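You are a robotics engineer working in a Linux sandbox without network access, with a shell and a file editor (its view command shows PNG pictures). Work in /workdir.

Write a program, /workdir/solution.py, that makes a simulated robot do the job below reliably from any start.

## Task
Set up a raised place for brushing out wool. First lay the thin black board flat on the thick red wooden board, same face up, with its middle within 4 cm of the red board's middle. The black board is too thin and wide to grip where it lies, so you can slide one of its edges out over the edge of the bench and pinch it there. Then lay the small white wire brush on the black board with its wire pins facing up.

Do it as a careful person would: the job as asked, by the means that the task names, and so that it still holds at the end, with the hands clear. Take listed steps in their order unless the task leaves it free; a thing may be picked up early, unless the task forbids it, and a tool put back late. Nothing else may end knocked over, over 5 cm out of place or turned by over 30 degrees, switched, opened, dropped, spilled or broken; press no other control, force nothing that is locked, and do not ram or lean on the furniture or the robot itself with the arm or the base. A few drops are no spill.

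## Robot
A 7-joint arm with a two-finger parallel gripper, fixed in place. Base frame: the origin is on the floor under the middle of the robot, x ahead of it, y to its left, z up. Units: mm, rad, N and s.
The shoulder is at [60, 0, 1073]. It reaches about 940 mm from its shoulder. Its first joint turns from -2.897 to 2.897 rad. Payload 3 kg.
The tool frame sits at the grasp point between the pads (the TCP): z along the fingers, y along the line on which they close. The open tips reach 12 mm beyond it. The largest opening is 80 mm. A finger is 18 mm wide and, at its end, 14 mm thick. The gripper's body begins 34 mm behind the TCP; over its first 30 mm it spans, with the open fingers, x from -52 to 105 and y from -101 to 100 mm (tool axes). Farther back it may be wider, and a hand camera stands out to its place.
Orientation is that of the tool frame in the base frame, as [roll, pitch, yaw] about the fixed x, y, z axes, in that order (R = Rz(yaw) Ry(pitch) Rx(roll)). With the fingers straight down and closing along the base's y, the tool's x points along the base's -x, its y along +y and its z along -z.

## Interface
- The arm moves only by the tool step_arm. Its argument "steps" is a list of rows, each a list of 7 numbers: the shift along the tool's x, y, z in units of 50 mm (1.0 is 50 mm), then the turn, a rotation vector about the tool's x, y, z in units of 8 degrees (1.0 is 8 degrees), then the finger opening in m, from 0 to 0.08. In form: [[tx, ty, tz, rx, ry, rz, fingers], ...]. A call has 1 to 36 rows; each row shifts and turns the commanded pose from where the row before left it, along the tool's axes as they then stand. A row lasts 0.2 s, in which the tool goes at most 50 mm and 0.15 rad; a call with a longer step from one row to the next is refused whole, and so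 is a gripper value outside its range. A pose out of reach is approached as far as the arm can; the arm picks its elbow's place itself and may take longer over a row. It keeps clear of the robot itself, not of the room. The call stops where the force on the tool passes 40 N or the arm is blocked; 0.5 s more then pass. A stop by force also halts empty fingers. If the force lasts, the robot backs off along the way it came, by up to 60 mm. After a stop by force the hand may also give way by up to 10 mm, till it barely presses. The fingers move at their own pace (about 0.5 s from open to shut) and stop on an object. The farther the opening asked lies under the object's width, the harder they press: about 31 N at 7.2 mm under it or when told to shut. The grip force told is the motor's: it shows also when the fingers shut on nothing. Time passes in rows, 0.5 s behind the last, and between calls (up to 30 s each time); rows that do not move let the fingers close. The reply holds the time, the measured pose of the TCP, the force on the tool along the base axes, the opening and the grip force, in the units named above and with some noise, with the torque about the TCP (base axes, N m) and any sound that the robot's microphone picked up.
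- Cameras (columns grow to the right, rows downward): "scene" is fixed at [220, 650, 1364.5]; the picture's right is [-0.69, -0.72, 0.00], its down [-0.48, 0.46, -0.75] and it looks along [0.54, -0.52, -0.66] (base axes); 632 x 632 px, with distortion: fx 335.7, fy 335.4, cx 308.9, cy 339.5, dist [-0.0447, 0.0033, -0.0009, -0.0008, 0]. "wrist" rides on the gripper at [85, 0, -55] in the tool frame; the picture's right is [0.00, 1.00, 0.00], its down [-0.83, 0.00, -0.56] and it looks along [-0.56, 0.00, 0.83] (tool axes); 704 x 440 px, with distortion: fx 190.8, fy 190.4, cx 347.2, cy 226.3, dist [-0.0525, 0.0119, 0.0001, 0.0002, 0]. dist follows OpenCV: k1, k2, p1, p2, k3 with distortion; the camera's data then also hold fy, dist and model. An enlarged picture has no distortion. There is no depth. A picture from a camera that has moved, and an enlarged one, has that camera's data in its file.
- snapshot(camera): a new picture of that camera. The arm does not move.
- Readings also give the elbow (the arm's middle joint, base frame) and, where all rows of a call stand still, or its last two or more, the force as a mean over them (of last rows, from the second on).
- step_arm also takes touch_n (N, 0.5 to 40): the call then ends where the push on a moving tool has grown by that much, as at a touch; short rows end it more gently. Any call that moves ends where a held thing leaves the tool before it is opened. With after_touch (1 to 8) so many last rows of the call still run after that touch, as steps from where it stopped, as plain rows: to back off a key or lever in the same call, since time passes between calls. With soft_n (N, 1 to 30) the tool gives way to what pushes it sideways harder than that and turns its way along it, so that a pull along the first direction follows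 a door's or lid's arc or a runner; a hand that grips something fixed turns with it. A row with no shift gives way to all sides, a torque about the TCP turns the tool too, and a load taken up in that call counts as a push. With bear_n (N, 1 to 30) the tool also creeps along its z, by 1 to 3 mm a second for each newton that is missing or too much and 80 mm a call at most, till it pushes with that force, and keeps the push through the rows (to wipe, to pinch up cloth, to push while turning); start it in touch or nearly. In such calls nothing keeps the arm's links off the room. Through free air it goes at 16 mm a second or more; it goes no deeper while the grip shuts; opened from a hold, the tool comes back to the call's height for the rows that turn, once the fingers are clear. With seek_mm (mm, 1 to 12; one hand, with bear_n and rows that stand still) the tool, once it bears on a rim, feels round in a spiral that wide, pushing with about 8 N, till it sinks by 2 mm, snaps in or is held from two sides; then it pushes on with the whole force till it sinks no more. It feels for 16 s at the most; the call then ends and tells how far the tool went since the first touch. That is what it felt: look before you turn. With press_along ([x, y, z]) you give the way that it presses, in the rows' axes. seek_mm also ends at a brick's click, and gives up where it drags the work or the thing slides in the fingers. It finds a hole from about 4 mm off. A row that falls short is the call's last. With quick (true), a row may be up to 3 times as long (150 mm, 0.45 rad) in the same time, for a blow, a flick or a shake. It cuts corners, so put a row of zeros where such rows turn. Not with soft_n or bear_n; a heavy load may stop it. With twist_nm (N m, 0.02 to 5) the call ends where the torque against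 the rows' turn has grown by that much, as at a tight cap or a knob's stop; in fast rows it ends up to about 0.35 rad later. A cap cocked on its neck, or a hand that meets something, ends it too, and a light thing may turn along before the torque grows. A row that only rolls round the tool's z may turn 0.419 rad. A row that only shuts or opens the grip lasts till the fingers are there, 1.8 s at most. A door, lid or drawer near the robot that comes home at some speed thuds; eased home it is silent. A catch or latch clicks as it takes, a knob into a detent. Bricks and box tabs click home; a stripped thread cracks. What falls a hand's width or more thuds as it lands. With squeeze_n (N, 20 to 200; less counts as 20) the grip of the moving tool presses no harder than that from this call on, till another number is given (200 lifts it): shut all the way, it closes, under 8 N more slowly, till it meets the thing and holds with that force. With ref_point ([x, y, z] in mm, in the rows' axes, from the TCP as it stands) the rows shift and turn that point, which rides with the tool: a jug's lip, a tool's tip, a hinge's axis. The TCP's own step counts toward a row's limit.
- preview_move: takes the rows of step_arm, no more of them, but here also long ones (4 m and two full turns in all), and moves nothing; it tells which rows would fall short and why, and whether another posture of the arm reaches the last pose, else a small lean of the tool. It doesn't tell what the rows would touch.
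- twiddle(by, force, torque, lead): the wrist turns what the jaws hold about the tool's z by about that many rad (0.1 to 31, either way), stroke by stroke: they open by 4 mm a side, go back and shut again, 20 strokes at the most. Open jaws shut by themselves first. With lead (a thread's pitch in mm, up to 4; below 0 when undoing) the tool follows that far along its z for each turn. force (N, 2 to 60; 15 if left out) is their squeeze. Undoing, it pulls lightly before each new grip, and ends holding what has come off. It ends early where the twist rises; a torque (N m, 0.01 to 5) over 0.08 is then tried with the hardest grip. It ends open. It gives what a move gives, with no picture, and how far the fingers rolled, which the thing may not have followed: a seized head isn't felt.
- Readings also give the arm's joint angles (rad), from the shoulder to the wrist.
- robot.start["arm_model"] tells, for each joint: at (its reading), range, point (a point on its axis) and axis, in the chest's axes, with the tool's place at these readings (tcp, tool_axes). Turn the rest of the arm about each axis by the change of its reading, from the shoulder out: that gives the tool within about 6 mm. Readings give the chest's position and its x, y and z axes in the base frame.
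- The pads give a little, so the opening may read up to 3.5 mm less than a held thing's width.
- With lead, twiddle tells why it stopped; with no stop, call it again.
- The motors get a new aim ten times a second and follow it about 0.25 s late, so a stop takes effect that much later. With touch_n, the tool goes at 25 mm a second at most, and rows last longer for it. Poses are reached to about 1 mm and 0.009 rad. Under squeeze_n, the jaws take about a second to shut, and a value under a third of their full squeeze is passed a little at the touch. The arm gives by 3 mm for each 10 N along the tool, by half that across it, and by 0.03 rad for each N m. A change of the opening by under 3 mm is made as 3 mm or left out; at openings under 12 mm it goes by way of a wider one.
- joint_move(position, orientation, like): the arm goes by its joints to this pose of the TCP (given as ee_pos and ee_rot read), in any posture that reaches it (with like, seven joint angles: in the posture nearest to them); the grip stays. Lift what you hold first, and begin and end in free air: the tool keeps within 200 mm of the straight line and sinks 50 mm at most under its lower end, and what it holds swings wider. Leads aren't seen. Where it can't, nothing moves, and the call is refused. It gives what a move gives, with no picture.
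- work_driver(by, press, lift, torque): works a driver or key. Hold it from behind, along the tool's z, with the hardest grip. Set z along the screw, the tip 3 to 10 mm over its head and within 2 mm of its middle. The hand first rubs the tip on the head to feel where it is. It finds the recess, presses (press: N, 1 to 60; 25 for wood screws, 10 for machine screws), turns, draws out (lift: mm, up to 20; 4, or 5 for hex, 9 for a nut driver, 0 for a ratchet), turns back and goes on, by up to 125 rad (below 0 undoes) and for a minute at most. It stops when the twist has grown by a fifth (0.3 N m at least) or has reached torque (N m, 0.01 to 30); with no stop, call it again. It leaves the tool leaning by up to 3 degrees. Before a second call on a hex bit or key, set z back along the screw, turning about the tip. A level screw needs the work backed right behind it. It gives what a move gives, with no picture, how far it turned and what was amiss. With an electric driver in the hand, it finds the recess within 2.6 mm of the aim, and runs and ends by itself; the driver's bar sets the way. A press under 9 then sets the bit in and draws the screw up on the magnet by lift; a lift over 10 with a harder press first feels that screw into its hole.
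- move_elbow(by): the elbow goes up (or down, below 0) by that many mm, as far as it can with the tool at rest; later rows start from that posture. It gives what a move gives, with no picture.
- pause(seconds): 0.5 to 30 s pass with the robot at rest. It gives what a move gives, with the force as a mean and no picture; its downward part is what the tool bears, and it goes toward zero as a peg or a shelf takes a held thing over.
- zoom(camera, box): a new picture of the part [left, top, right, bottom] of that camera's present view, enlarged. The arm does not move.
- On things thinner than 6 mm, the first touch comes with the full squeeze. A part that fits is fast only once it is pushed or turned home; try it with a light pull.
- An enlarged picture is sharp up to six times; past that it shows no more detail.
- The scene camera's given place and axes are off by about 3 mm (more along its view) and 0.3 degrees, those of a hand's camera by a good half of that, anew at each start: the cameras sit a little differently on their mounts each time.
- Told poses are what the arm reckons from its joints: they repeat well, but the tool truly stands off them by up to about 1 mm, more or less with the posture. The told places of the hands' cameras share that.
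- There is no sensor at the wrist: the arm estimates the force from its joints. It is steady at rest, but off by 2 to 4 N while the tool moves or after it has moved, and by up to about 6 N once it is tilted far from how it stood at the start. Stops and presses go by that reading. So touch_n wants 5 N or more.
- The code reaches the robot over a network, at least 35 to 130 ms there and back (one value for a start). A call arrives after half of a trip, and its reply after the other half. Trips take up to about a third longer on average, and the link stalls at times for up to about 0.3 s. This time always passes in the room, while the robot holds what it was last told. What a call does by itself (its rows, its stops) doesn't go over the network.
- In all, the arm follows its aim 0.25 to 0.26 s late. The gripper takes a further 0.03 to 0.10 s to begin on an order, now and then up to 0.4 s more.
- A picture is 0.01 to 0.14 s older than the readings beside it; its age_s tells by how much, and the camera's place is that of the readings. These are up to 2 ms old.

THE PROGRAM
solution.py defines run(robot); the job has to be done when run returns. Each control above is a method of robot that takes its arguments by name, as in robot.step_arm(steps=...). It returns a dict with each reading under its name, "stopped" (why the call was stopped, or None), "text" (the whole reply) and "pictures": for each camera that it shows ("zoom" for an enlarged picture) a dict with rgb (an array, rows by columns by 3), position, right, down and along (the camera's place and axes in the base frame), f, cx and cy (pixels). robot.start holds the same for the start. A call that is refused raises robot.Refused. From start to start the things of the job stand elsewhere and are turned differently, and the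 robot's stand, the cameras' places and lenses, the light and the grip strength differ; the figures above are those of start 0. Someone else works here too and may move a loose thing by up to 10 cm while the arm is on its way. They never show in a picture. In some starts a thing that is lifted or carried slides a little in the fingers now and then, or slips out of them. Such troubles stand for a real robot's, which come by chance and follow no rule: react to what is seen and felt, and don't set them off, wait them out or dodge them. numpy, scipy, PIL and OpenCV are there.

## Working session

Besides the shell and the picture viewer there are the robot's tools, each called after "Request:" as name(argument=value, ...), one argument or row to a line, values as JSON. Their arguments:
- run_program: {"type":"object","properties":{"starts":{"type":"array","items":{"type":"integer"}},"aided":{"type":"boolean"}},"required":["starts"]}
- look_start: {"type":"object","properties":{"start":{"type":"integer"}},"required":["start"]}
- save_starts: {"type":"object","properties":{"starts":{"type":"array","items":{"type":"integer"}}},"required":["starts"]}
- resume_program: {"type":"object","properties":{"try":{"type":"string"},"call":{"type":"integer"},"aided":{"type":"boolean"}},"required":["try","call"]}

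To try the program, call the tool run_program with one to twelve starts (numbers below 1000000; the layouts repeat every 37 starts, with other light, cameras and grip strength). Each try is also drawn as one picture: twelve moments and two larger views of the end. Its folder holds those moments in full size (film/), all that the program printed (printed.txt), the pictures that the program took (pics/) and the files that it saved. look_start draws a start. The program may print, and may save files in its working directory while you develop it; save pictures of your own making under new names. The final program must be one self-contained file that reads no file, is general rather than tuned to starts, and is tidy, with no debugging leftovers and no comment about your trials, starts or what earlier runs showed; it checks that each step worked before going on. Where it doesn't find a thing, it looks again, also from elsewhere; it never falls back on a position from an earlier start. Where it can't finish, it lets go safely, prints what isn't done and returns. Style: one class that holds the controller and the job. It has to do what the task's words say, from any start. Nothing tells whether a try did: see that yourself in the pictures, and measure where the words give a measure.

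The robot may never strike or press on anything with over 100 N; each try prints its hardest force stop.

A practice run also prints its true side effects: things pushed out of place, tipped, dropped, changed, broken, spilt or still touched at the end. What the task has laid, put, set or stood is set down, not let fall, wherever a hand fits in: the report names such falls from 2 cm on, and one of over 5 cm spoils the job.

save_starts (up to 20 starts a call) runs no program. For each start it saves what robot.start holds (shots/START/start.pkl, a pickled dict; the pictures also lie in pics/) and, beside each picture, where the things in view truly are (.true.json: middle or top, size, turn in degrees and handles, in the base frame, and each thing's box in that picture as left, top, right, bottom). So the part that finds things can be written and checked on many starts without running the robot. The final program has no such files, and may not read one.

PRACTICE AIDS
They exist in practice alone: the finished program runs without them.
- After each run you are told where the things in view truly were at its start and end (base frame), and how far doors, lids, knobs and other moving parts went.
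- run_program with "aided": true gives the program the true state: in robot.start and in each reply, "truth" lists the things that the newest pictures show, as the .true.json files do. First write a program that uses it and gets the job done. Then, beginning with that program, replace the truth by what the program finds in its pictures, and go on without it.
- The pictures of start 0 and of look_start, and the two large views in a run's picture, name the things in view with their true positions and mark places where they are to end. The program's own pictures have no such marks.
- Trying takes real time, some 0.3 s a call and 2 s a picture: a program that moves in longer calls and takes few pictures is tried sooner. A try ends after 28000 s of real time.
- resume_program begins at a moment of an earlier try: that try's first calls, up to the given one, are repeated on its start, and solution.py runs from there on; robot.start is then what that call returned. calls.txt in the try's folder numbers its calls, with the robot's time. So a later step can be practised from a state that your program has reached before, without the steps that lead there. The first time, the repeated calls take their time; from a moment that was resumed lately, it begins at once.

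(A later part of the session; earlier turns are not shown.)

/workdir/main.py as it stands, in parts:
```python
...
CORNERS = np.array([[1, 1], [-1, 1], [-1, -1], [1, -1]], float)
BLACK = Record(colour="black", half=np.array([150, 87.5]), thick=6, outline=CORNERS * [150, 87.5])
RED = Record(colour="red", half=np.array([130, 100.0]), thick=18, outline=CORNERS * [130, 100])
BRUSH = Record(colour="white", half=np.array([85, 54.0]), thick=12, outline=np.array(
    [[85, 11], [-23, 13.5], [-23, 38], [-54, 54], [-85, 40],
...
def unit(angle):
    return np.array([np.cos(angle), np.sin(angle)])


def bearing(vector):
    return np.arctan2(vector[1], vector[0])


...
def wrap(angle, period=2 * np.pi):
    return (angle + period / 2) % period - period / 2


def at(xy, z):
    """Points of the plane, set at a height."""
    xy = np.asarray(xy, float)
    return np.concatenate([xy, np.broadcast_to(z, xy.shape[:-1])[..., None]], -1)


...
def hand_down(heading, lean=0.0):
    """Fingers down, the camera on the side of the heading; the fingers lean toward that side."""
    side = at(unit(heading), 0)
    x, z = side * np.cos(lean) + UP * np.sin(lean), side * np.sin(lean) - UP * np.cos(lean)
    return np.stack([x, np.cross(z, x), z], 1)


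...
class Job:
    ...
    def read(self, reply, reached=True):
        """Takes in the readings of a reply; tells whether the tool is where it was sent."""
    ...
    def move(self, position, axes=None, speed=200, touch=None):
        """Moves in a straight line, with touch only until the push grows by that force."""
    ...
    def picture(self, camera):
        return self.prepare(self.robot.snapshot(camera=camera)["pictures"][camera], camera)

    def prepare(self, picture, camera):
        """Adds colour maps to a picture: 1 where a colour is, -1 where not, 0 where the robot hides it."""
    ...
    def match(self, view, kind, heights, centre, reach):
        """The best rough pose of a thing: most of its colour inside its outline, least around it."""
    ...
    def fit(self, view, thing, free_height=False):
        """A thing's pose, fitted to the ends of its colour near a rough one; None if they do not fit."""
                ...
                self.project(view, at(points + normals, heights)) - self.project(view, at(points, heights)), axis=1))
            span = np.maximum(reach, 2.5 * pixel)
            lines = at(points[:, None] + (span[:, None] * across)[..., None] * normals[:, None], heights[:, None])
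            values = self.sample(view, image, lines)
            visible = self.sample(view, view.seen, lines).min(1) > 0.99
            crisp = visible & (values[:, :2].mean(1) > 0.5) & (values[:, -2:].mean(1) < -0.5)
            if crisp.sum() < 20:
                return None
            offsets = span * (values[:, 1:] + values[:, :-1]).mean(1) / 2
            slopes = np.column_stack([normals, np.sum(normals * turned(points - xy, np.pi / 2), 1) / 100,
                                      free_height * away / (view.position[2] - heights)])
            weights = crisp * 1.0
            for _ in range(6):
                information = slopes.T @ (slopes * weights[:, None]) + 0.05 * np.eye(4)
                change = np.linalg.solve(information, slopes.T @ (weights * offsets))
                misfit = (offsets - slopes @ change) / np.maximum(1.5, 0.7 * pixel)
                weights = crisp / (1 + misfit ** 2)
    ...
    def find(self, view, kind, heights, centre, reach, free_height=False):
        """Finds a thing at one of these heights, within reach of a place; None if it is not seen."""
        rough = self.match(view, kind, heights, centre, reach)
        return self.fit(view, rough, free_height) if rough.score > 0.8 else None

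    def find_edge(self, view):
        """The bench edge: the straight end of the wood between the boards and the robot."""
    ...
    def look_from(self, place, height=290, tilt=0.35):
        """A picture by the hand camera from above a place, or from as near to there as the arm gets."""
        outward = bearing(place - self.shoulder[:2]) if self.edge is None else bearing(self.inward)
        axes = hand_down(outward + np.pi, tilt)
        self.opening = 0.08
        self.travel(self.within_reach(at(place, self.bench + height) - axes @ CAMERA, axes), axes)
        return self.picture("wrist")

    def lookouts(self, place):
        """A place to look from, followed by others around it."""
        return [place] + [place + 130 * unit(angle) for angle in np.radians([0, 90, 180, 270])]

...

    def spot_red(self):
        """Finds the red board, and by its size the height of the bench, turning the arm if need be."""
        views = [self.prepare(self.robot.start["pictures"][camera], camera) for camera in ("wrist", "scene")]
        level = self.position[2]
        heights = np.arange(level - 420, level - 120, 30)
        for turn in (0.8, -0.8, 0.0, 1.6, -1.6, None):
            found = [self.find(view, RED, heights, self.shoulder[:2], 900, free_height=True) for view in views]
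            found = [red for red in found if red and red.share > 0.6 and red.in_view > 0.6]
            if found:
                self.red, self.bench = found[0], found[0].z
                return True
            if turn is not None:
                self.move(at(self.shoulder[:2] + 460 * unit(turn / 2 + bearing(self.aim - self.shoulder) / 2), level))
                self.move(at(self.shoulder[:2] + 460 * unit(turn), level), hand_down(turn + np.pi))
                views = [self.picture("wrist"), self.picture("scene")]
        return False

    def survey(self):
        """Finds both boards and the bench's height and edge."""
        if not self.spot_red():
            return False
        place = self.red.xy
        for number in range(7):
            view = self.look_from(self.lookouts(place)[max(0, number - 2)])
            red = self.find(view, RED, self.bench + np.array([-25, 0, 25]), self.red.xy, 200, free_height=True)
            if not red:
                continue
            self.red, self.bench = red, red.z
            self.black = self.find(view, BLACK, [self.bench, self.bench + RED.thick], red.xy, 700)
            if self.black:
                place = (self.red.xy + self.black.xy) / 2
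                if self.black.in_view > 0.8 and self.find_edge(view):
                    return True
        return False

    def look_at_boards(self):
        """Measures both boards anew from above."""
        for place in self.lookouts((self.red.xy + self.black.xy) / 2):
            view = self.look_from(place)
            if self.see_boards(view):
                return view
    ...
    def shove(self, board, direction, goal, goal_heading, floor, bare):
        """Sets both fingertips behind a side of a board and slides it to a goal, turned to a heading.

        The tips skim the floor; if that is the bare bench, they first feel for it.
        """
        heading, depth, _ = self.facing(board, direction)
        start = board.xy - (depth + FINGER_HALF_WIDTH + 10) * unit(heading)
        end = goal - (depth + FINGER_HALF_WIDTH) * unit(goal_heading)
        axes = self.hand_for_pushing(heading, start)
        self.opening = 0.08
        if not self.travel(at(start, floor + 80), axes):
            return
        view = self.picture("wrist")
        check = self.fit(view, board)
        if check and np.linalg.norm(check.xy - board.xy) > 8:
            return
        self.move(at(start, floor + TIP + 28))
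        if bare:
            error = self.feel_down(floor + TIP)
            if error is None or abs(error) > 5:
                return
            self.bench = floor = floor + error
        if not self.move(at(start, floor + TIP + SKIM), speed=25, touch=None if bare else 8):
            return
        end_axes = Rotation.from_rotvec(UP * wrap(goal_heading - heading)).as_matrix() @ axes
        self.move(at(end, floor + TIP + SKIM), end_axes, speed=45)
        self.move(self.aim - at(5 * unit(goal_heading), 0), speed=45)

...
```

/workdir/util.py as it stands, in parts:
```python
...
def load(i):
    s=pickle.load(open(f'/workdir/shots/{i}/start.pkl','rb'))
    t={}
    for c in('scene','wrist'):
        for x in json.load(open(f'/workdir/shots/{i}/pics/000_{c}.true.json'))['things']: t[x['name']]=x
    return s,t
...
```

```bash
        aside = at(turned(self.inward, -plan.side * np.pi / 2), 0)
        outside = plan.pick - 55 * plan.pick_axes[:, 2]
        above = at(outside[:2], self.bench + 180)
        self.opening = 0.04
        self.rise(180)
        if not self.swing(above, plan.pick_axes, self.posture(above, plan.pick_axes, plan.posture)[0]):
            return
        if self.move(outside) and self.move(plan.pick, speed=50):
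            self.set_fingers(0)
            lift = (RED.thick + 16) * UP
            abreast = plan.put + aside * ((plan.pick - plan.put) @ aside)
            over = plan.put + lift - RED.thick * UP
            if (self.holds(BLACK.thick) and self.move(plan.pick + lift, speed=40) and self.holds(BLACK.thick)
                    and self.move(at(abreast[:2], over[2]), plan.put_axes, speed=80)
                    and self.move(over, speed=90) and self.holds(BLACK.thick)):
                self.move(plan.put - 0.5 * UP, speed=20, touch=8)
            self.set_fingers(36)
        self.move(self.aim + 70 * aside - at(12 * self.inward, 0), speed=100)
        self.move(at(outside[:2], self.aim[2]) + 30 * aside)
        self.move(above, plan.pick_axes)

    def centre(self):
        """Nudges the black board toward the red board's middle, across the bench edge first."""
        black, red = self.black, self.red
        heading = black.yaw + wrap(red.yaw - black.yaw, np.pi / 2)
        ahead = unit(heading + wrap(bearing(self.inward) - heading + np.pi / 4, np.pi / 2) * 0)
        ahead = unit(self.facing(red, self.inward)[0])
        along = turned(ahead, np.pi / 2)
        miss = red.xy - black.xy
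        if abs(miss @ ahead) < 6:
            ahead, along = along, ahead
        ahead = ahead * np.sign(miss @ ahead)
        drift = np.clip(miss @ along, -0.25 * (miss @ ahead), 0.25 * (miss @ ahead))
        goal = black.xy + (miss @ ahead) * ahead + drift * along
        self.shove(black, ahead, goal, bearing(ahead), self.bench + RED.thick, bare=False)

    def stack_boards(self):
        """Works on the black board till it lies on the middle of the red one; gives the last picture."""
        nudges = 0
        for _ in range(12):
            view = self.look_at_boards()
            if view is None:
                return None
            if self.black.lies == "on the red board":
                miss = np.linalg.norm(self.black.xy - self.red.xy)
                if miss < CENTRED or nudges >= 4 and miss < TOLERANCE - 10:
                    return view
                nudges += 1
                self.centre()
            else:
                plan = self.plan_carry()
                if plan:
                    self.carry(plan)
                else:
                    self.slide_out()
        return None

    # --------------------------------------------------------------- the brush

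    def grip_pose(self, grip, brush):
        """Where the tool stands to take a brush with this grip."""
        axes = hand_down(brush.yaw + grip.heading, grip.lean)
        height = SKIM + TIP * np.cos(grip.lean) + FINGER_HALF_WIDTH * np.sin(grip.lean)
        return at(brush.xy + turned(grip.spot, brush.yaw), brush.z + height), axes

    def choose_grip(self, brush):
        """The handle from above if the arm reaches it; else, leaning, the near wing of the head."""
        grips = []
        for lean in np.radians([0, 10, 20, 30, 38, 45]):
            for heading in (np.pi, 0):
                spot = [HANDLE_GRIP + TIP * np.sin(lean), 0]
                grips.append(Record(spot=spot, heading=heading, lean=lean, width=HANDLE_WIDTH, opening=54,
                                    merit=-40 * lean - 3 * (heading == 0)))
            wing = 17.5 + TIP * np.sin(lean) + FINGER_HALF_WIDTH * np.cos(lean)
            for side in (1, -1):
                grips.append(Record(spot=[HEAD_GRIP, -side * wing], heading=side * np.pi / 2, lean=lean,
                                    width=HEAD_WIDTH, opening=80, merit=-15 - 25 * lean))
        for grip in grips:
            room = self.posture(*self.grip_pose(grip, brush))[1]
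            grip.merit += min(room, 45) - 45 if room > 10 else -np.inf
        best = max(grips, key=lambda grip: grip.merit)
        return best if np.isfinite(best.merit) else None

    def pick_brush(self):
        """Grips the brush, looking at it again on the way down; gives the grip, or None."""
        grip = self.choose_grip(self.brush)
        if grip is None:
            return None
        self.opening = grip.opening / 1000
        position, axes = self.grip_pose(grip, self.brush)
        if not self.travel(position - 75 * axes[:, 2], axes):
            return None
        for height in (22, 0):
            view = self.picture("wrist")
            seen = self.fit(view, self.brush) or self.see_brush(view, self.brush.xy, 150)
            if not seen or np.linalg.norm(seen.xy - self.brush.xy) > 12:
                return None
            self.brush = seen
            position, axes = self.grip_pose(grip, seen)
            self.move(position + max(height, 22) * UP, axes, speed=100)
        error = self.feel_down(position[2] - SKIM)
        if error is None or error > 5:
            return None
        self.move(self.aim + SKIM * UP)
        self.set_fingers(0)
        if self.holds(grip.width):
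            return grip
        self.set_fingers(grip.opening)
        return None

    def put_brush(self, grip):
        """Carries the brush low to the middle of the black board and sets it down there."""
        yaw = self.brush.yaw + wrap(self.black.yaw - self.brush.yaw, np.pi)
        goal = Record(xy=self.black.xy, yaw=yaw, z=self.black.z + BLACK.thick)
        position, axes = self.grip_pose(grip, goal)
        over = position + 18 * UP
        if (self.move(at(self.aim[:2], over[2]), speed=60) and self.holds(grip.width)
                and self.move(over, axes, speed=110) and self.holds(grip.width)):
            self.move(position - 0.7 * UP, speed=20, touch=6)
        self.set_fingers(grip.opening)
        self.move(self.aim + 30 * UP, speed=80)

    def lay_brush(self, view):
        """Works on the brush till it lies well on the black board; gives the last picture."""
        for _ in range(7):
            view = self.look_for_brush(view)
            if view is None or not self.pins_up(view, self.brush):
                return None
            outline = self.brush.xy + turned(BRUSH.outline, self.brush.yaw)
            if self.brush.on_board and depth_inside(self.black, outline).min() > 0:
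                return view
            grip = self.pick_brush()
            if grip:
                self.put_brush(grip)
                view = self.look_from(self.black.xy)
                self.see_boards(view)
            else:
                self.move(self.aim + 30 * UP, speed=80)
                view = self.look_from(self.brush.xy - 170 * self.inward, 240, 0.0)
        return None

    # ----------------------------------------------------------------- the job

    def work(self):
        """Does the job; tells what is not done, if anything."""
        if not self.survey():
            return "nothing is done: the boards or the bench edge were not found"
        view = self.stack_boards()
        if view is None:
            return "the black board is not on the middle of the red board, and the brush is not laid"
        if self.lay_brush(view) is None:
            return "the brush does not lie on the black board with its pins up"
        return None


def run(robot):
    undone = Job(robot).work()
    print("Done." if undone is None else f"Not finished: {undone}.")
E
cat > tv.py <<'E'
from util import *
import main, time
from main import *
class R: pass
np.set_printoptions(linewidth=200,suppress=True,precision=1)
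for i in range(37):
    s,t=load(i); r=R(); r.start=s; j=Job(r); o=f'{i:2d}'; t0=time.time()
    for c in('wrist','scene'):
        v=j.prepare(s['pictures'][c],c); level=j.position[2]
        m=j.match(v,RED,np.arange(level - 420, level - 120, 30),j.shoulder[:2],900)
        f=j.fit(v,m,True)
        o+=f' | {c} {m.score:.2f} '+(f"{f.xy-t['red wooden board']['centre'][:2]} z{f.z-800:+.1f} yaw{np.degrees(wrap(f.yaw+np.pi/4,np.pi)):+.1f} sh {f.share:.2f} iv {f.in_view:.2f}" if f else 'none').ljust(52)
    print(o,f'{time.time()-t0:.1f}s')
E
python3 tv.py
```

```text
 0 | wrist 1.41 [53.4 98.1] z-107.6 yaw-89.3 sh 0.72 iv 1.00         | scene 1.87 [1.1 0.3] z-5.7 yaw+0.3 sh 0.89 iv 1.00              1.8s
 1 | wrist 1.72 [ 3.4 -6.7] z-9.7 yaw-0.1 sh 0.90 iv 0.95            | scene 1.86 [ 2.8 21.9] z-8.2 yaw-0.6 sh 1.00 iv 1.00            1.7s
 2 | wrist 1.64 [-2.8 -3.5] z-4.5 yaw+0.1 sh 0.97 iv 0.90            | scene 1.83 [-0.8 21.1] z-12.5 yaw-0.1 sh 1.00 iv 1.00           1.9s
 3 | wrist 1.88 [-0.6  1.5] z-4.6 yaw-0.2 sh 0.99 iv 1.00            | scene 1.75 [-53.7 -84.1] z+60.7 yaw-0.4 sh 0.45 iv 1.00         2.2s
 4 | wrist 1.52 [ 8.7 -2.2] z-8.9 yaw-0.3 sh 0.93 iv 0.86            | scene 1.83 [ 0.6 35.8] z-15.4 yaw-0.6 sh 1.00 iv 1.00           1.6s
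 5 | wrist 1.54 [66.5 99.6] z-89.7 yaw-89.3 sh 0.99 iv 0.71          | scene 1.87 [ 5.4 -5.2] z-8.2 yaw+0.1 sh 1.00 iv 1.00            2.0s
 6 | wrist 1.19 [ 16.  -10.2] z-97.6 yaw-89.8 sh 0.85 iv 0.62        | scene 1.86 [6.1 1.1] z-8.2 yaw+0.2 sh 0.98 iv 1.00              1.9s
 7 | wrist 1.49 [45.2 99.3] z-103.7 yaw-89.6 sh 1.00 iv 0.69         | scene 1.83 [ 5.9 -5. ] z-7.9 yaw+0.2 sh 0.99 iv 1.00            1.7s
 8 | wrist 1.38 [56.7 52.3] z-86.5 yaw+89.9 sh 0.72 iv 1.00          | scene 1.71 [16.5 23.3] z-11.9 yaw-0.6 sh 1.00 iv 1.00           1.3s
 9 | wrist 1.52 [67.  85.9] z-76.7 yaw+89.9 sh 1.00 iv 0.72          | scene 1.83 [ 4.6 -2.2] z-4.7 yaw-0.1 sh 0.98 iv 1.00            1.3s
10 | wrist 1.84 [ 2.7 -1.1] z-2.0 yaw+0.0 sh 1.00 iv 1.00            | scene 1.87 [ 2.7 -4.7] z-2.2 yaw-0.1 sh 1.00 iv 1.00            2.0s
11 | wrist 1.81 [-0.6 -0.1] z+0.8 yaw-0.0 sh 1.00 iv 1.00            | scene 1.89 [-0.1 26.6] z-23.0 yaw-0.3 sh 1.00 iv 1.00           1.9s
12 | wrist 1.53 [3.1 9.7] z-6.4 yaw-0.4 sh 1.00 iv 0.78              | scene 1.80 [-0.6 -2.4] z-0.6 yaw-0.0 sh 0.99 iv 1.00            1.6s
13 | wrist 1.66 [ 9.3 -4.5] z-5.5 yaw-0.0 sh 1.00 iv 0.94            | scene 1.89 [ 2.7 22. ] z-9.8 yaw-0.2 sh 1.00 iv 1.00            1.7s
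14 | wrist 1.75 [-1.4 -0.8] z-4.9 yaw-0.0 sh 0.99 iv 1.00            | scene 1.84 [ -3.3 -87.8] z+40.3 yaw-0.3 sh 0.47 iv 1.00         1.6s
15 | wrist 1.47 [40.1 77.9] z-97.0 yaw-89.5 sh 0.88 iv 0.76          | scene 1.87 [ 6.1 -6. ] z+2.4 yaw-0.2 sh 1.00 iv 1.00            1.7s
16 | wrist 1.44 [-3.8  9.7] z-6.8 yaw-0.2 sh 1.00 iv 0.71            | scene 1.90 [-0.   5.5] z-2.3 yaw+0.3 sh 1.00 iv 1.00            1.6s
17 | wrist 1.40 [77.2 70.3] z-84.7 yaw-89.8 sh 0.72 iv 1.00          | scene 1.87 [ 6.1 -1.1] z-13.1 yaw+0.4 sh 0.99 iv 1.00           1.4s
18 | wrist 1.88 [-0.8  0.7] z-2.6 yaw-0.4 sh 1.00 iv 1.00            | scene 1.88 [ 3.7 -1. ] z-5.3 yaw+0.0 sh 0.99 iv 1.00            1.7s
19 | wrist 1.31 [29.4 45.7] z-85.9 yaw-89.8 sh 0.82 iv 0.73          | scene 1.84 [ 0.3 -6.1] z-0.2 yaw-0.1 sh 0.99 iv 1.00            2.1s
20 | wrist 1.22 none                                                 | scene 1.89 [ 3.7 -2.6] z-1.5 yaw+0.1 sh 1.00 iv 1.00            2.1s
21 | wrist 1.52 [ 54.3 103.4] z-103.5 yaw-89.6 sh 0.73 iv 0.98       | scene 1.92 [0.2 0.2] z+5.8 yaw-0.3 sh 1.00 iv 1.00              2.2s
22 | wrist 1.39 [49.1 72.9] z-106.7 yaw-89.9 sh 0.71 iv 1.00         | scene 1.84 [ -7.1 -64.5] z+29.2 yaw-0.5 sh 0.48 iv 1.00         1.2s
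23 | wrist 1.65 [10.2 -5.2] z-6.2 yaw-0.5 sh 0.98 iv 0.88            | scene 1.86 [ 1.4 -3.7] z-0.4 yaw+0.1 sh 1.00 iv 1.00            1.3s
24 | wrist 1.78 [1.6 0.9] z-4.4 yaw-0.3 sh 0.99 iv 1.00              | scene 1.82 [ 2.3 31.7] z-23.5 yaw-0.1 sh 1.00 iv 1.00           1.8s
25 | wrist 1.73 [ 1.1 -0.9] z-1.1 yaw-0.1 sh 1.00 iv 0.91            | scene 1.62 [ 8.3 35.4] z-15.7 yaw+0.3 sh 1.00 iv 0.87           1.6s
26 | wrist 1.84 [-0.   1.2] z-3.4 yaw-0.2 sh 1.00 iv 1.00            | scene 1.78 [5.8 0.1] z+0.1 yaw+0.1 sh 0.99 iv 1.00              1.6s
27 | wrist 0.80 none                                                 | scene 1.89 [1.3 1.1] z-1.2 yaw-0.1 sh 0.96 iv 1.00              1.6s
28 | wrist 1.39 [40.1 35.5] z-97.3 yaw-89.9 sh 0.75 iv 0.91          | scene 1.85 [ 0.6 -5.1] z-6.0 yaw-0.1 sh 0.97 iv 1.00            1.9s
29 | wrist 1.37 [45.9 90.8] z-109.2 yaw-89.8 sh 0.70 iv 0.99         | scene 1.86 [ 0.7 -3.4] z-5.8 yaw+0.3 sh 1.00 iv 1.00            1.8s
30 | wrist 1.51 [-2.6  0.5] z-3.9 yaw-0.1 sh 0.95 iv 0.81            | scene 1.86 [-4.1 18.5] z-11.0 yaw-0.2 sh 1.00 iv 1.00           1.9s
31 | wrist 1.75 [-0.3 -2.1] z-4.7 yaw-0.3 sh 1.00 iv 1.00            | scene 1.82 [ 5.8 24.2] z-17.7 yaw-0.4 sh 1.00 iv 1.00           1.9s
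32 | wrist 1.62 [ 4.2 -5.5] z+0.6 yaw-0.2 sh 0.88 iv 0.85            | scene 1.89 [-12.5  28.4] z-19.5 yaw-0.2 sh 1.00 iv 1.00         1.8s
33 | wrist 1.35 [28.4 40.1] z-82.4 yaw-89.6 sh 0.89 iv 0.66          | scene 1.85 [ 2.3 -8.2] z-8.2 yaw-0.0 sh 1.00 iv 1.00            1.4s
34 | wrist 0.94 none                                                 | scene 1.83 [ 2.6 -1.4] z+2.5 yaw+0.3 sh 1.00 iv 1.00            2.0s
35 | wrist 1.78 [-0.7 -2. ] z-6.1 yaw-0.2 sh 0.88 iv 1.00            | scene 1.77 [12.8 31.2] z-20.3 yaw-0.8 sh 1.00 iv 1.00           2.1s
36 | wrist 1.10 none                                                 | scene 1.76 [-3.3 -5.7] z+1.6 yaw+0.0 sh 0.90 iv 1.00            2.0s
```

```bash
cd /workdir && cat > ed.py <<'E'
import re
def sub(a,b,f='main.py'):
    s=open(f).read(); assert s.count(a)==1,(s.count(a),a); open(f,'w').write(s.replace(a,b))
def meth(name,new,f='main.py'):
    s=open(f).read()
    m=re.search(r'(    @staticmethod\n)?    def '+name+r'\(.*?(?=\n    def |\n    @staticmethod|\n    # -----|\n\ndef )',s,re.S); assert m,name
    open(f,'w').write(s[:m.start()]+new.strip('\n')+'\n'+s[m.end():] if new else s[:m.start()]+s[m.end()+1:])
E
python3 - <<'E'
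import sys; sys.path.insert(0,'/workdir')
from ed import *
meth('spot_red','''
    def spot_red(self):
        """Finds roughly where the red board lies and, by its size, how high; turns the arm if need be."""
        views = [self.prepare(self.robot.start["pictures"][camera], camera) for camera in ("wrist", "scene")]
        level = self.position[2]
        heights = np.arange(level - 420, level - 120, 30)
        for turn in (0.8, 0.0, -0.8, -1.6, 1.6, None):
            red, view = max(((self.match(view, RED, heights, self.shoulder[:2], 900), view) for view in views),
                            key=lambda pair: pair[0].score)
            if red.score > 1.55:
                self.red = self.fit(view, red, free_height=True) or red
                self.bench = max(self.red.z, level - 310)
                return True
            if turn is not None:
                for angle in np.linspace(bearing(self.aim - self.shoulder), turn, 5)[1:]:
                    self.move(at(self.shoulder[:2] + 460 * unit(angle), level), hand_down(angle + np.pi))
                views = [self.picture("wrist"), self.picture("scene")]
        return False
''')
meth('survey','''
    def survey(self):
        """Finds both boards and the bench's height and edge."""
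        if not self.spot_red():
            return False
        place = self.red.xy
        for number in range(8):
            view = self.look_from(self.lookouts(place)[max(0, number - 3)])
            heights = self.bench + np.arange(-120, 121, 30)
            red = self.find(view, RED, heights, self.red.xy, 250, free_height=True)
            if not red:
                continue
            self.red, place = red, red.xy
            if red.in_view < 0.85 or red.share < 0.75:
                continue
            self.bench = red.z
            self.black = self.find(view, BLACK, [self.bench], red.xy, 700)
            if self.black:
                place = (red.xy + self.black.xy) / 2
                if self.black.in_view > 0.8 and self.find_edge(view):
                    return True
        return False
''')
sub('''        ahead = unit(heading + wrap(bearing(self.inward) - heading + np.pi / 4, np.pi / 2) * 0)
''','')
sub('''        heading = black.yaw + wrap(red.yaw - black.yaw, np.pi / 2)
''','')
sub('''if error is None or abs(error) > 5:
                return
            self.bench''','''if error is None or error > 10:
                return
            self.bench''')
sub("offsets = span * (values[:, 1:] + values[:, :-1]).mean(1) / 2","offsets = span * (values[:, 1:] + values[:, :-1]).mean(1) / 2 + kind.fringe * pixel")
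sub('colour="black", ','colour="black", fringe=0.0, ')
sub('colour="red", ','colour="red", fringe=0.5, ')
sub('colour="white", ','colour="white", fringe=0.0, ')
E
cat > dbg.py <<'E'


# ---- development logging ----
import functools, traceback, time as _time
np.set_printoptions(linewidth=220, suppress=True, precision=1)
_log = open('log.txt', 'w')
def L(*a): print(*a, file=_log, flush=True)
_N = np.array([1, 1, 0]) / 2 ** .5; _T = np.array([1, -1, 0]) / 2 ** .5
def tnz(p): return np.array([p @ _T, p @ _N, p[2]])
TRUTH = {}
class Spy:
    def __init__(s, r): s.r = r; s.start = r.start; s.Refused = r.Refused; s.n = 0; s.note(r.start)
    def note(s, o):
        for x in o.get('truth') or []: TRUTH[x['name'].split()[0]] = x
    def __getattr__(s, k):
        def f(**kw):
            s.n += 1
            try: o = getattr(s.r, k)(**kw)
            except s.Refused as e: L('   REFUSED', k, e); raise
            s.note(o)
            if 'ee_pos' in o:
                extra = [l for l in o['text'].split('\n') if ':' not in l[:45] or 'sound' in l or 'hear' in l]
                L(f"   {s.n} {k[:5]} t{o['time_s']} {tnz(np.array(o['ee_pos']))} F{o['force']} gap {o['finger_gap']}/{o['finger_force']} q{np.array(o['joint angles']).round(1)}", o['stopped'] or '', *([] if o['stopped'] else extra))
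            else: L(f'   {s.n} {k} {kw}')
            return o
        return f
def err(th):
    if th is None: return 'None'
    t = TRUTH.get({'black': 'black', 'red': 'red', 'white': 'wire'}[th.kind.colour])
    o = f"{th.kind.colour} {tnz(at(th.xy, th.z))} yaw {np.degrees(th.yaw):.1f} sh {th.share:.2f} iv {th.in_view:.2f} su {th.support:.0f}"
    if t:
        e = tnz(at(th.xy - t['centre'][:2], th.z - t['foot_top_z'][0]))
        o += f" ERR {e} {np.degrees(wrap(th.yaw - np.radians(t['yaw']), np.pi / 2)):.1f} tilt {t['tilt']}"
    return o
def show(o):
    if isinstance(o, Record):
        if hasattr(o, 'rgb'): return 'view'
        if hasattr(o, 'share'): return err(o)
        return {k: (round(float(v), 2) if np.isscalar(v) and not isinstance(v, str) else v) for k, v in vars(o).items() if np.size(v) < 8 and k != 'kind'}
    return o
def wrapm(name, enter):
    f = getattr(Job, name)
    @functools.wraps(f)
    def g(self, *a, **k):
        if enter: L('>', name)
        o = f(self, *a, **k)
        if o is not None or not enter: L('  <', name, show(o))
        if name == 'find_edge' and o:
            t = TRUTH.get('red'); L('    edge', round(self.edge, 1), round(np.degrees(bearing(self.inward)), 2), 'red-edge', round(self.red.xy @ self.inward - self.edge - 130, 1))
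        if name == 'see_boards' and o: L('    lies', self.black.lies, 'lift', round(self.black.lift, 1), 'miss', round(np.linalg.norm(self.black.xy - self.red.xy), 1))
        return o
    setattr(Job, name, g)
for n in 'survey slide_out carry centre pick_brush put_brush look_for_brush'.split(): wrapm(n, True)
for n in 'fit find_edge see_boards plan_carry choose_grip feel_down pins_up'.split(): wrapm(n, False)
_run = run
def run(robot):
    try: _run(Spy(robot))
    except Exception: L(traceback.format_exc()); raise
E
cat main.py dbg.py > solution.py
```

```text
(no output)
```

Request:
run_program(
  starts=[0],
  aided=true,
)

```text
start 0: the program ran to its end; ended at 220 s after 143 calls; force stops 0; side effects: wire slicker brush was let fall 4 cm into its place; picture: runs/007_start0/film.png
truly, at the start (base frame, mm): black sorting board middle [665.0, 170.0, 803.0], turned -45.0 degrees; red wooden board middle [459.0, 417.0, 809.0], turned 45.0 degrees; wire slicker brush middle [774.0, 400.0, 812.0], turned 45.0 degrees
truly, at the end (base frame, mm): black sorting board middle [455.0, 419.0, 821.0], turned -45.0 degrees; red wooden board middle [459.0, 417.0, 809.0], turned 45.0 degrees; wire slicker brush middle [689.0, 450.0, 812.0], turned 41.0 degrees; cross-tip screwdriver middle [515.0, 600.0, 813.0], turned -41.0 degrees; thin gap gauge middle [553.0, 653.0, 807.0], turned -48.0 degrees; hand brush middle [597.0, 781.0, 839.0], turned -39.0 degrees
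truly, parts that move: tool drawer slides from 0 (shut) to 300 (open) mm: 0 at the start, 0 to 0 on the way, 0 at the end; wool scale tare button slides from 0 (shut) to 2 (open) mm: -0 at the start, -0 to -0 on the way, -0 at the end; small drum turns from 0 (shut) to 360 (open) degrees: 0 at the start, 0 to 0 on the way, 0 at the end; card drawer slides from 0 (shut) to 300 (open) mm: 0 at the start, 0 to 0 on the way, 0 at the end; pulley side front block screw turns from 0 (shut) to 360 (open) degrees: -0 at the start, -0 to -0 on the way, -0 at the end; pulley side rear cap screw turns from 0 (shut) to 360 (open) degrees: -0 at the start, -0 to -0 on the way, -0 at the end; pulley side bearing block slides from -2 (shut) to 4 (open) mm: 0.1 at the start, 0.1 to 0.1 on the way, 0.1 at the end; pulley side rear block screw turns from 0 (shut) to 360 (open) degrees: -0 at the start, -0 to -0 on the way, -0 at the end
Not finished: the brush does not lie on the black board with its pins up.
```

```bash
cd /workdir && cut -c1-175 runs/007_start0/log.txt | head -125
```

```text
> survey
  < fit red [ 27.9 620.3 798.7] yaw 135.3 sh 0.89 iv 1.00 su 132 ERR [-1.8  0.9 -1.3] 0.3 tilt 0
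   1 step_ t5.3 [  26.9  681.7 1008.1] F[1.3, -0.7, 2.3] gap 80.1/0.0 q[ 0.5  0.6  0.4  1.4 -0.2  1.6  0.1] 
   2 snapshot {'camera': 'wrist'}
  < fit red [ 29.  618.3 799. ] yaw 135.3 sh 1.00 iv 1.00 su 132 ERR [-0.7 -1.1 -1. ] 0.3 tilt 0
  < fit black [352.1 587.3 799. ] yaw 135.3 sh 0.53 iv 0.92 su 58 ERR [ 2.1 -3.1 -1. ] 0.3 tilt 0
  < find_edge True
    edge 488.9 45.43 red-edge -0.8
  < survey True
   3 step_ t8.3 [ 190.1  663.7 1009. ] F[0.5, 0.0, -0.1] gap 80.1/0.2 q[ 0.3  0.6  0.3  1.4 -0.2  1.6 -0.1] 
   4 snapshot {'camera': 'wrist'}
  < fit black [352.3 588.9 790.8] yaw 135.3 sh 1.00 iv 1.00 su 116 ERR [ 2.3 -1.5 -9.2] 0.3 tilt 0
  < fit red [ 29.2 617.5 799. ] yaw 135.3 sh 1.00 iv 1.00 su 132 ERR [-0.5 -1.9 -1. ] 0.3 tilt 0
  < fit black [351.5 586.2 799. ] yaw 135.2 sh 0.49 iv 1.00 su 57 ERR [ 1.5 -4.2 -1. ] 0.2 tilt 0
  < see_boards True
    lies on the bench lift -8.2 miss 323.8
  < plan_carry None
> slide_out
   5 step_ t10.6 [351.9 692.7 880.1] F[1.5, -1.4, -0.2] gap 80.1/0.0 q[ 0.1  0.8  0.3  1.5 -0.2  0.9 -0.3] 
   6 snapshot {'camera': 'wrist'}
  < fit black [346.3 586.7 799. ] yaw 135.5 sh 0.79 iv 0.53 su 35 ERR [-3.7 -3.8 -1. ] 0.5 tilt 0
   7 step_ t11.9 [351.  693.  839.9] F[-0.2, -1.3, -0.1] gap 80.1/0.0 q[ 0.1  0.8  0.3  1.5 -0.3  0.9 -0.3] 
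   8 step_ t14.2 [351.5 692.8 812.5] F[0.1, -1.1, 0.3] gap 80.1/0.1 q[ 0.1  0.9  0.3  1.4 -0.3  0.8 -0.3] stopped in row 7: the force on the tool changed by as much as was ask
  < feel_down 1.4993394053354905
   9 step_ t15.0 [351.4 692.5 814.5] F[0.4, -1.5, -0.6] gap 80.1/0.0 q[ 0.1  0.9  0.3  1.4 -0.3  0.8 -0.3] 
   10 step_ t17.3 [351.9 629.6 814. ] F[-0.5, 0.0, 0.0] gap 80.1/0.1 q[ 0.1  0.7  0.3  1.7 -0.3  0.7 -0.3] 
   11 step_ t18.1 [351.4 634.3 814. ] F[-2.1, -2.7, -1.1] gap 80.1/0.0 q[ 0.1  0.7  0.3  1.7 -0.3  0.7 -0.3] 
   12 step_ t19.2 [351.  634.1 890.2] F[-0.1, -1.7, -1.2] gap 80.1/0.0 q[ 0.   0.6  0.3  1.7 -0.2  0.8 -0.4] 
   13 step_ t21.0 [ 189.9  662.6 1009.5] F[3.1, -1.3, -0.3] gap 80.1/0.0 q[ 0.3  0.6  0.3  1.4 -0.2  1.6 -0.1] 
   14 snapshot {'camera': 'wrist'}
  < fit black [353.4 530.3 792.5] yaw 135.5 sh 0.59 iv 1.00 su 87 ERR [ 2.6 -2.9 -7.5] 0.5 tilt 0
  < fit red [ 29.5 617.5 799. ] yaw 135.3 sh 1.00 iv 1.00 su 132 ERR [-0.2 -2.  -1. ] 0.3 tilt 0
  < fit black [344.7 529.8 800.5] yaw 135.5 sh 0.44 iv 1.00 su 42 ERR [-6.  -3.4  0.5] 0.5 tilt 0
  < see_boards True
    lies on the bench lift -8.0 miss 327.2
  < plan_carry {'merit': 39.87, 'margin': 42.45, 'side': 1.0, 'pick': array([663.8, -12.6, 804. ]), 'middle': array([417. , 374.8]), 'put': array([436.8, 225.6, 821.5]), 'yaw'
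> carry
   15 joint t24.4 [510.2 415.2 981. ] F[-0.5, -0.5, 1.0] gap 80.1/0.0 q[-0.7  0.6  0.3  1.8  1.2  1.7 -0.8] 
   16 step_ t26.0 [510.2 415.3 803.7] F[0.4, 0.0, 0.6] gap 39.9/0.0 q[-0.7  1.   0.3  1.6  1.1  1.6 -1. ] 
   17 step_ t27.9 [478.  460.5 804.3] F[0.6, -0.8, 0.6] gap 39.9/0.0 q[-0.6  1.   0.3  1.7  1.2  1.5 -1. ] 
   18 step_ t29.3 [478.1 460.4 803.8] F[0.7, -0.7, 0.8] gap 6.0/30.9 q[-0.6  1.   0.3  1.7  1.2  1.5 -1. ] 
   19 step_ t31.0 [478.  460.  837.5] F[-0.1, -1.8, 0.2] gap 6.0/31.2 q[-0.6  0.9  0.3  1.7  1.2  1.5 -1. ] 
   20 step_ t32.2 [478.1 470.9 837.1] F[-0.8, -0.7, -1.6] gap 6.0/30.9 q[-0.7  0.9  0.4  1.8  1.4  1.4 -1.1] 
   21 step_ t36.7 [148.8 468.  837.6] F[-0.7, -1.5, 0.5] gap 6.0/31.0 q[-0.6  0.6  0.6  2.6  1.8  1.2 -1.7] 
   22 step_ t38.3 [148.8 467.8 821.4] F[0.0, -2.7, 1.1] gap 6.0/31.2 q[-0.6  0.7  0.6  2.6  1.8  1.2 -1.7] 
   23 step_ t39.8 [148.6 467.7 820.4] F[-0.2, -2.0, 1.4] gap 36.0/0.2 q[-0.6  0.7  0.6  2.6  1.8  1.2 -1.7] 
   24 step_ t41.2 [219.7 456.4 821. ] F[-0.2, -0.9, 1.4] gap 36.0/0.1 q[-0.6  0.7  0.5  2.5  1.7  1.3 -1.6] 
   25 step_ t43.7 [539.5 415.7 820.5] F[-0.1, -0.6, 1.3] gap 36.0/0.0 q[-0.7  1.   0.3  1.7  1.3  1.5 -1. ] 
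   26 step_ t45.4 [509.3 415.3 980.1] F[-0.5, -0.9, 1.4] gap 36.0/0.0 q[-0.7  0.6  0.3  1.8  1.2  1.6 -0.8] 
   27 joint t48.5 [ 187.   634.8 1009.9] F[1.6, -1.5, 0.0] gap 36.0/0.0 q[ 0.7  0.5 -0.1  1.5 -0.   1.5 -0.2] 
   28 snapshot {'camera': 'wrist'}
  < fit black [ 33.3 557.6 811.8] yaw 125.7 sh 0.86 iv 1.00 su 102 ERR [-2.  -3.8 -6.2] 0.7 tilt 0
  < fit red [ 29.1 617.5 799. ] yaw 135.2 sh 0.38 iv 0.92 su 45 ERR [-0.6 -1.9 -1. ] 0.2 tilt 0
  < fit black [ 40.4 555.3 818.5] yaw 125.7 sh 0.49 iv 1.00 su 58 ERR [ 5.  -6.2  0.5] 0.7 tilt 0
  < see_boards True
    lies on the red board lift 11.3 miss 63.2
> centre
   29 step_ t51.0 [ 22.5 449.9 898.2] F[-0.7, 0.2, -0.8] gap 80.1/0.1 q[ 0.8 -0.1  0.   2.7  0.   0.5  0.2] 
   30 snapshot {'camera': 'wrist'}
  < fit black [ 42.2 552.3 818.5] yaw 122.2 sh 0.36 iv 0.70 su 21 ERR [ 6.9 -9.2  0.5] -2.8 tilt 0
   31 step_ t52.2 [ 23.1 450.6 858.7] F[0.8, -1.2, 0.2] gap 80.1/0.0 q[0.8 0.  0.  2.7 0.  0.4 0.2] 
   32 step_ t54.1 [ 22.7 450.5 832.7] F[-0.6, -1.2, -0.1] gap 80.1/0.0 q[ 0.8  0.1  0.   2.7 -0.   0.3  0.2] 
   33 step_ t56.5 [ 29.1 521.6 832.6] F[-0.3, -1.4, 0.8] gap 80.1/0.0 q[ 0.8  0.3  0.1  2.5 -0.   0.4  0. ] 
   34 step_ t57.4 [ 29.2 516.4 832.3] F[-0.7, 0.0, 1.3] gap 80.1/0.0 q[ 0.8  0.2  0.1  2.5 -0.   0.4  0. ] 
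   35 step_ t58.4 [ 29.7 516.  890.9] F[0.7, -0.8, -1.0] gap 80.1/0.1 q[ 0.7  0.1  0.1  2.5 -0.   0.6  0. ] 
   36 step_ t60.1 [  33.9  647.5 1010. ] F[-0.1, -0.7, 0.0] gap 80.1/0.1 q[ 0.8  0.4  0.   1.6 -0.   1.5  0. ] 
   37 snapshot {'camera': 'wrist'}
  < fit black [ 25.4 617.1 811.2] yaw 135.6 sh 1.00 iv 1.00 su 116 ERR [-0.  -0.9 -6.8] 0.6 tilt 0
  < fit None
  < fit None
  < fit None
  < see_boards True
    lies on the red board lift 10.7 miss 3.7
> look_for_brush
  < fit None
  < fit white [-335.2  766.9  824.5] yaw 318.0 sh 0.24 iv 1.00 su 5 ERR [-599.7  -63.3   24.5] 3.0 tilt 0
   38 step_ t63.0 [ 218.   795.6 1005.5] F[-0.1, -0.1, 0.5] gap 80.1/0.1 q[ 0.6  0.9 -0.   0.9  0.   1.4 -0.2] 
   39 snapshot {'camera': 'wrist'}
  < fit white [263.6 827.8 800.5] yaw 315.1 sh 0.87 iv 1.00 su 54 ERR [-0.9 -2.4  0.5] 0.1 tilt 0
  < fit white [249.9 815.8 824.5] yaw 315.4 sh 0.50 iv 1.00 su 9 ERR [-14.6 -14.4  24.5] 0.4 tilt 0
  < look_for_brush view
  < pins_up True
> pick_brush
  < choose_grip {'spot': [-54.0, np.float64(-26.5)], 'heading': 1.57, 'lean': 0.0, 'width': 62.0, 'opening': 80.0, 'merit': -15.0}
   40 joint t68.8 [209.7 800.8 971. ] F[-0.3, -1.3, -1.3] gap 80.1/0.0 q[ 0.4  0.9  0.4  1.  -0.3  1.3 -3.3] 
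   41 step_ t70.2 [209.9 800.8 890.1] F[0.0, 0.1, -0.2] gap 80.1/0.1 q[ 0.4  1.   0.4  1.  -0.3  1.2 -3.2] 
   42 snapshot {'camera': 'wrist'}
  < fit white [265.6 831.8 800.5] yaw 315.3 sh 0.92 iv 1.00 su 49 ERR [1.2 1.6 0.5] 0.3 tilt 0
   43 step_ t71.7 [211.5 805.5 837. ] F[-0.4, -2.3, 0.5] gap 80.1/0.0 q[ 0.4  1.1  0.3  1.  -0.3  1.1 -3.2] 
   44 snapshot {'camera': 'wrist'}
  < fit white [268.1 833.2 800.5] yaw 314.7 sh 0.68 iv 1.00 su 29 ERR [3.6 3.1 0.5] -0.3 tilt 0
   45 step_ t72.8 [213.7 807.1 836.7] F[-0.8, -0.7, -0.5] gap 80.1/0.1 q[ 0.4  1.1  0.3  1.  -0.3  1.1 -3.2] 
   46 step_ t74.6 [214.  807.4 825.2] F[-1.4, -0.2, -0.2] gap 80.1/0.0 q[ 0.4  1.1  0.3  1.  -0.3  1.1 -3.2] stopped in row 5: the force on the tool changed by as much as was 
   47 step_ t75.4 [214.3 807.4 829.7] F[-1.0, -1.3, -0.1] gap 80.1/0.1 q[ 0.4  1.1  0.3  1.  -0.3  1.1 -3.2] 
   48 step_ t77.3 [213.7 807.1 812.2] F[0.0, -0.9, 0.3] gap 80.1/0.0 q[ 0.4  1.1  0.3  1.  -0.4  1.1 -3.2] stopped in row 5: the force on the tool changed by as much as was as
  < feel_down -0.2999999999999545
   49 step_ t78.2 [213.8 807.  814.7] F[0.1, -0.7, -1.4] gap 80.1/0.0 q[ 0.4  1.1  0.3  1.  -0.4  1.1 -3.2] 
   50 step_ t79.7 [214.1 806.8 815. ] F[0.2, -0.7, 2.7] gap 60.3/31.1 q[ 0.4  1.1  0.3  1.  -0.4  1.1 -3.2] 
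  < pick_brush {'spot': [-54.0, np.float64(-26.5)], 'heading': 1.57, 'lean': 0.0, 'width': 62.0, 'opening': 80.0, 'merit': -15.0}
> put_brush
   51 step_ t81.6 [214.  806.7 857.1] F[-0.1, -1.9, -0.6] gap 0.0/22.3 q[ 0.4  1.1  0.4  1.  -0.3  1.1 -3.2] stopped in row 4: the held thing left the tool; the commanded pose
   52 step_ t83.2 [213.9 806.6 857.1] F[-0.4, -1.9, -1.0] gap 80.1/0.0 q[ 0.4  1.1  0.4  1.  -0.3  1.1 -3.2] 
   53 step_ t84.3 [214.4 807.  886.4] F[-0.5, -1.7, -1.4] gap 80.1/0.1 q[ 0.4  1.   0.4  1.  -0.3  1.2 -3.2] 
   54 step_ t85.5 [214.3 807.  970.4] F[1.1, -1.2, 0.2] gap 80.1/0.1 q[ 0.4  1.   0.4  0.9 -0.3  1.3 -3.2] 
   55 joint t90.7 [  24.6  678.4 1009.7] F[-0.7, -1.1, -1.4] gap 80.1/0.2 q[ 0.9  0.6 -0.1  1.4  0.1  1.5 -0. ] 
   56 snapshot {'camera': 'wrist'}
  < fit black [ 25.7 616.4 811.2] yaw 135.7 sh 0.98 iv 1.00 su 116 ERR [ 0.3 -1.6 -6.8] 0.7 tilt 0
  < fit None
  < fit None
  < fit black [ 21.9 618.2 818.5] yaw 135.6 sh 0.52 iv 1.00 su 56 ERR [-3.5  0.2  0.5] 0.6 tilt 0
  < see_boards True
    lies on the red board lift 10.7 miss 7.2
> look_for_brush
  < fit None
  < fit white [-318.8  769.7  824.5] yaw 140.3 sh 0.27 iv 0.93 su 5 ERR [-588.2  -61.2   24.5] 8.3 tilt 0
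   57 step_ t93.4 [ 218.6  795.5 1006.5] F[0.4, 0.8, 0.1] gap 80.1/0.0 q[ 0.6  0.9 -0.1  0.9  0.1  1.4 -0.3] 
   58 snapshot {'camera': 'wrist'}
  < fit white [268.5 828.6 800.5] yaw 311.7 sh 0.82 iv 1.00 su 51 ERR [-0.9 -2.3  0.5] -0.3 tilt 0
  < fit white [253.3 816.6 824.5] yaw 312.7 sh 0.49 iv 1.00 su 9 ERR [-16.1 -14.3  24.5] 0.7 tilt 0
  < look_for_brush view
  < pins_up True
> pick_brush
  < choose_grip {'spot': [-54.0, np.float64(-26.5)], 'heading': 1.57, 'lean': 0.0, 'width': 62.0, 'opening': 80.0, 'merit': -15.0}
   59 joint t99.0 [213.2 805.6 970.3] F[1.1, -0.3, 0.9] gap 80.1/0.1 q[ 0.5  0.9  0.2  0.9 -0.2  1.3 -3.2] 
   60 step_ t100.2 [213.5 805.1 889.6] F[-0.3, -1.0, 0.7] gap 80.1/0.0 q[ 0.4  1.   0.2  1.  -0.2  1.2 -3.2] 
```

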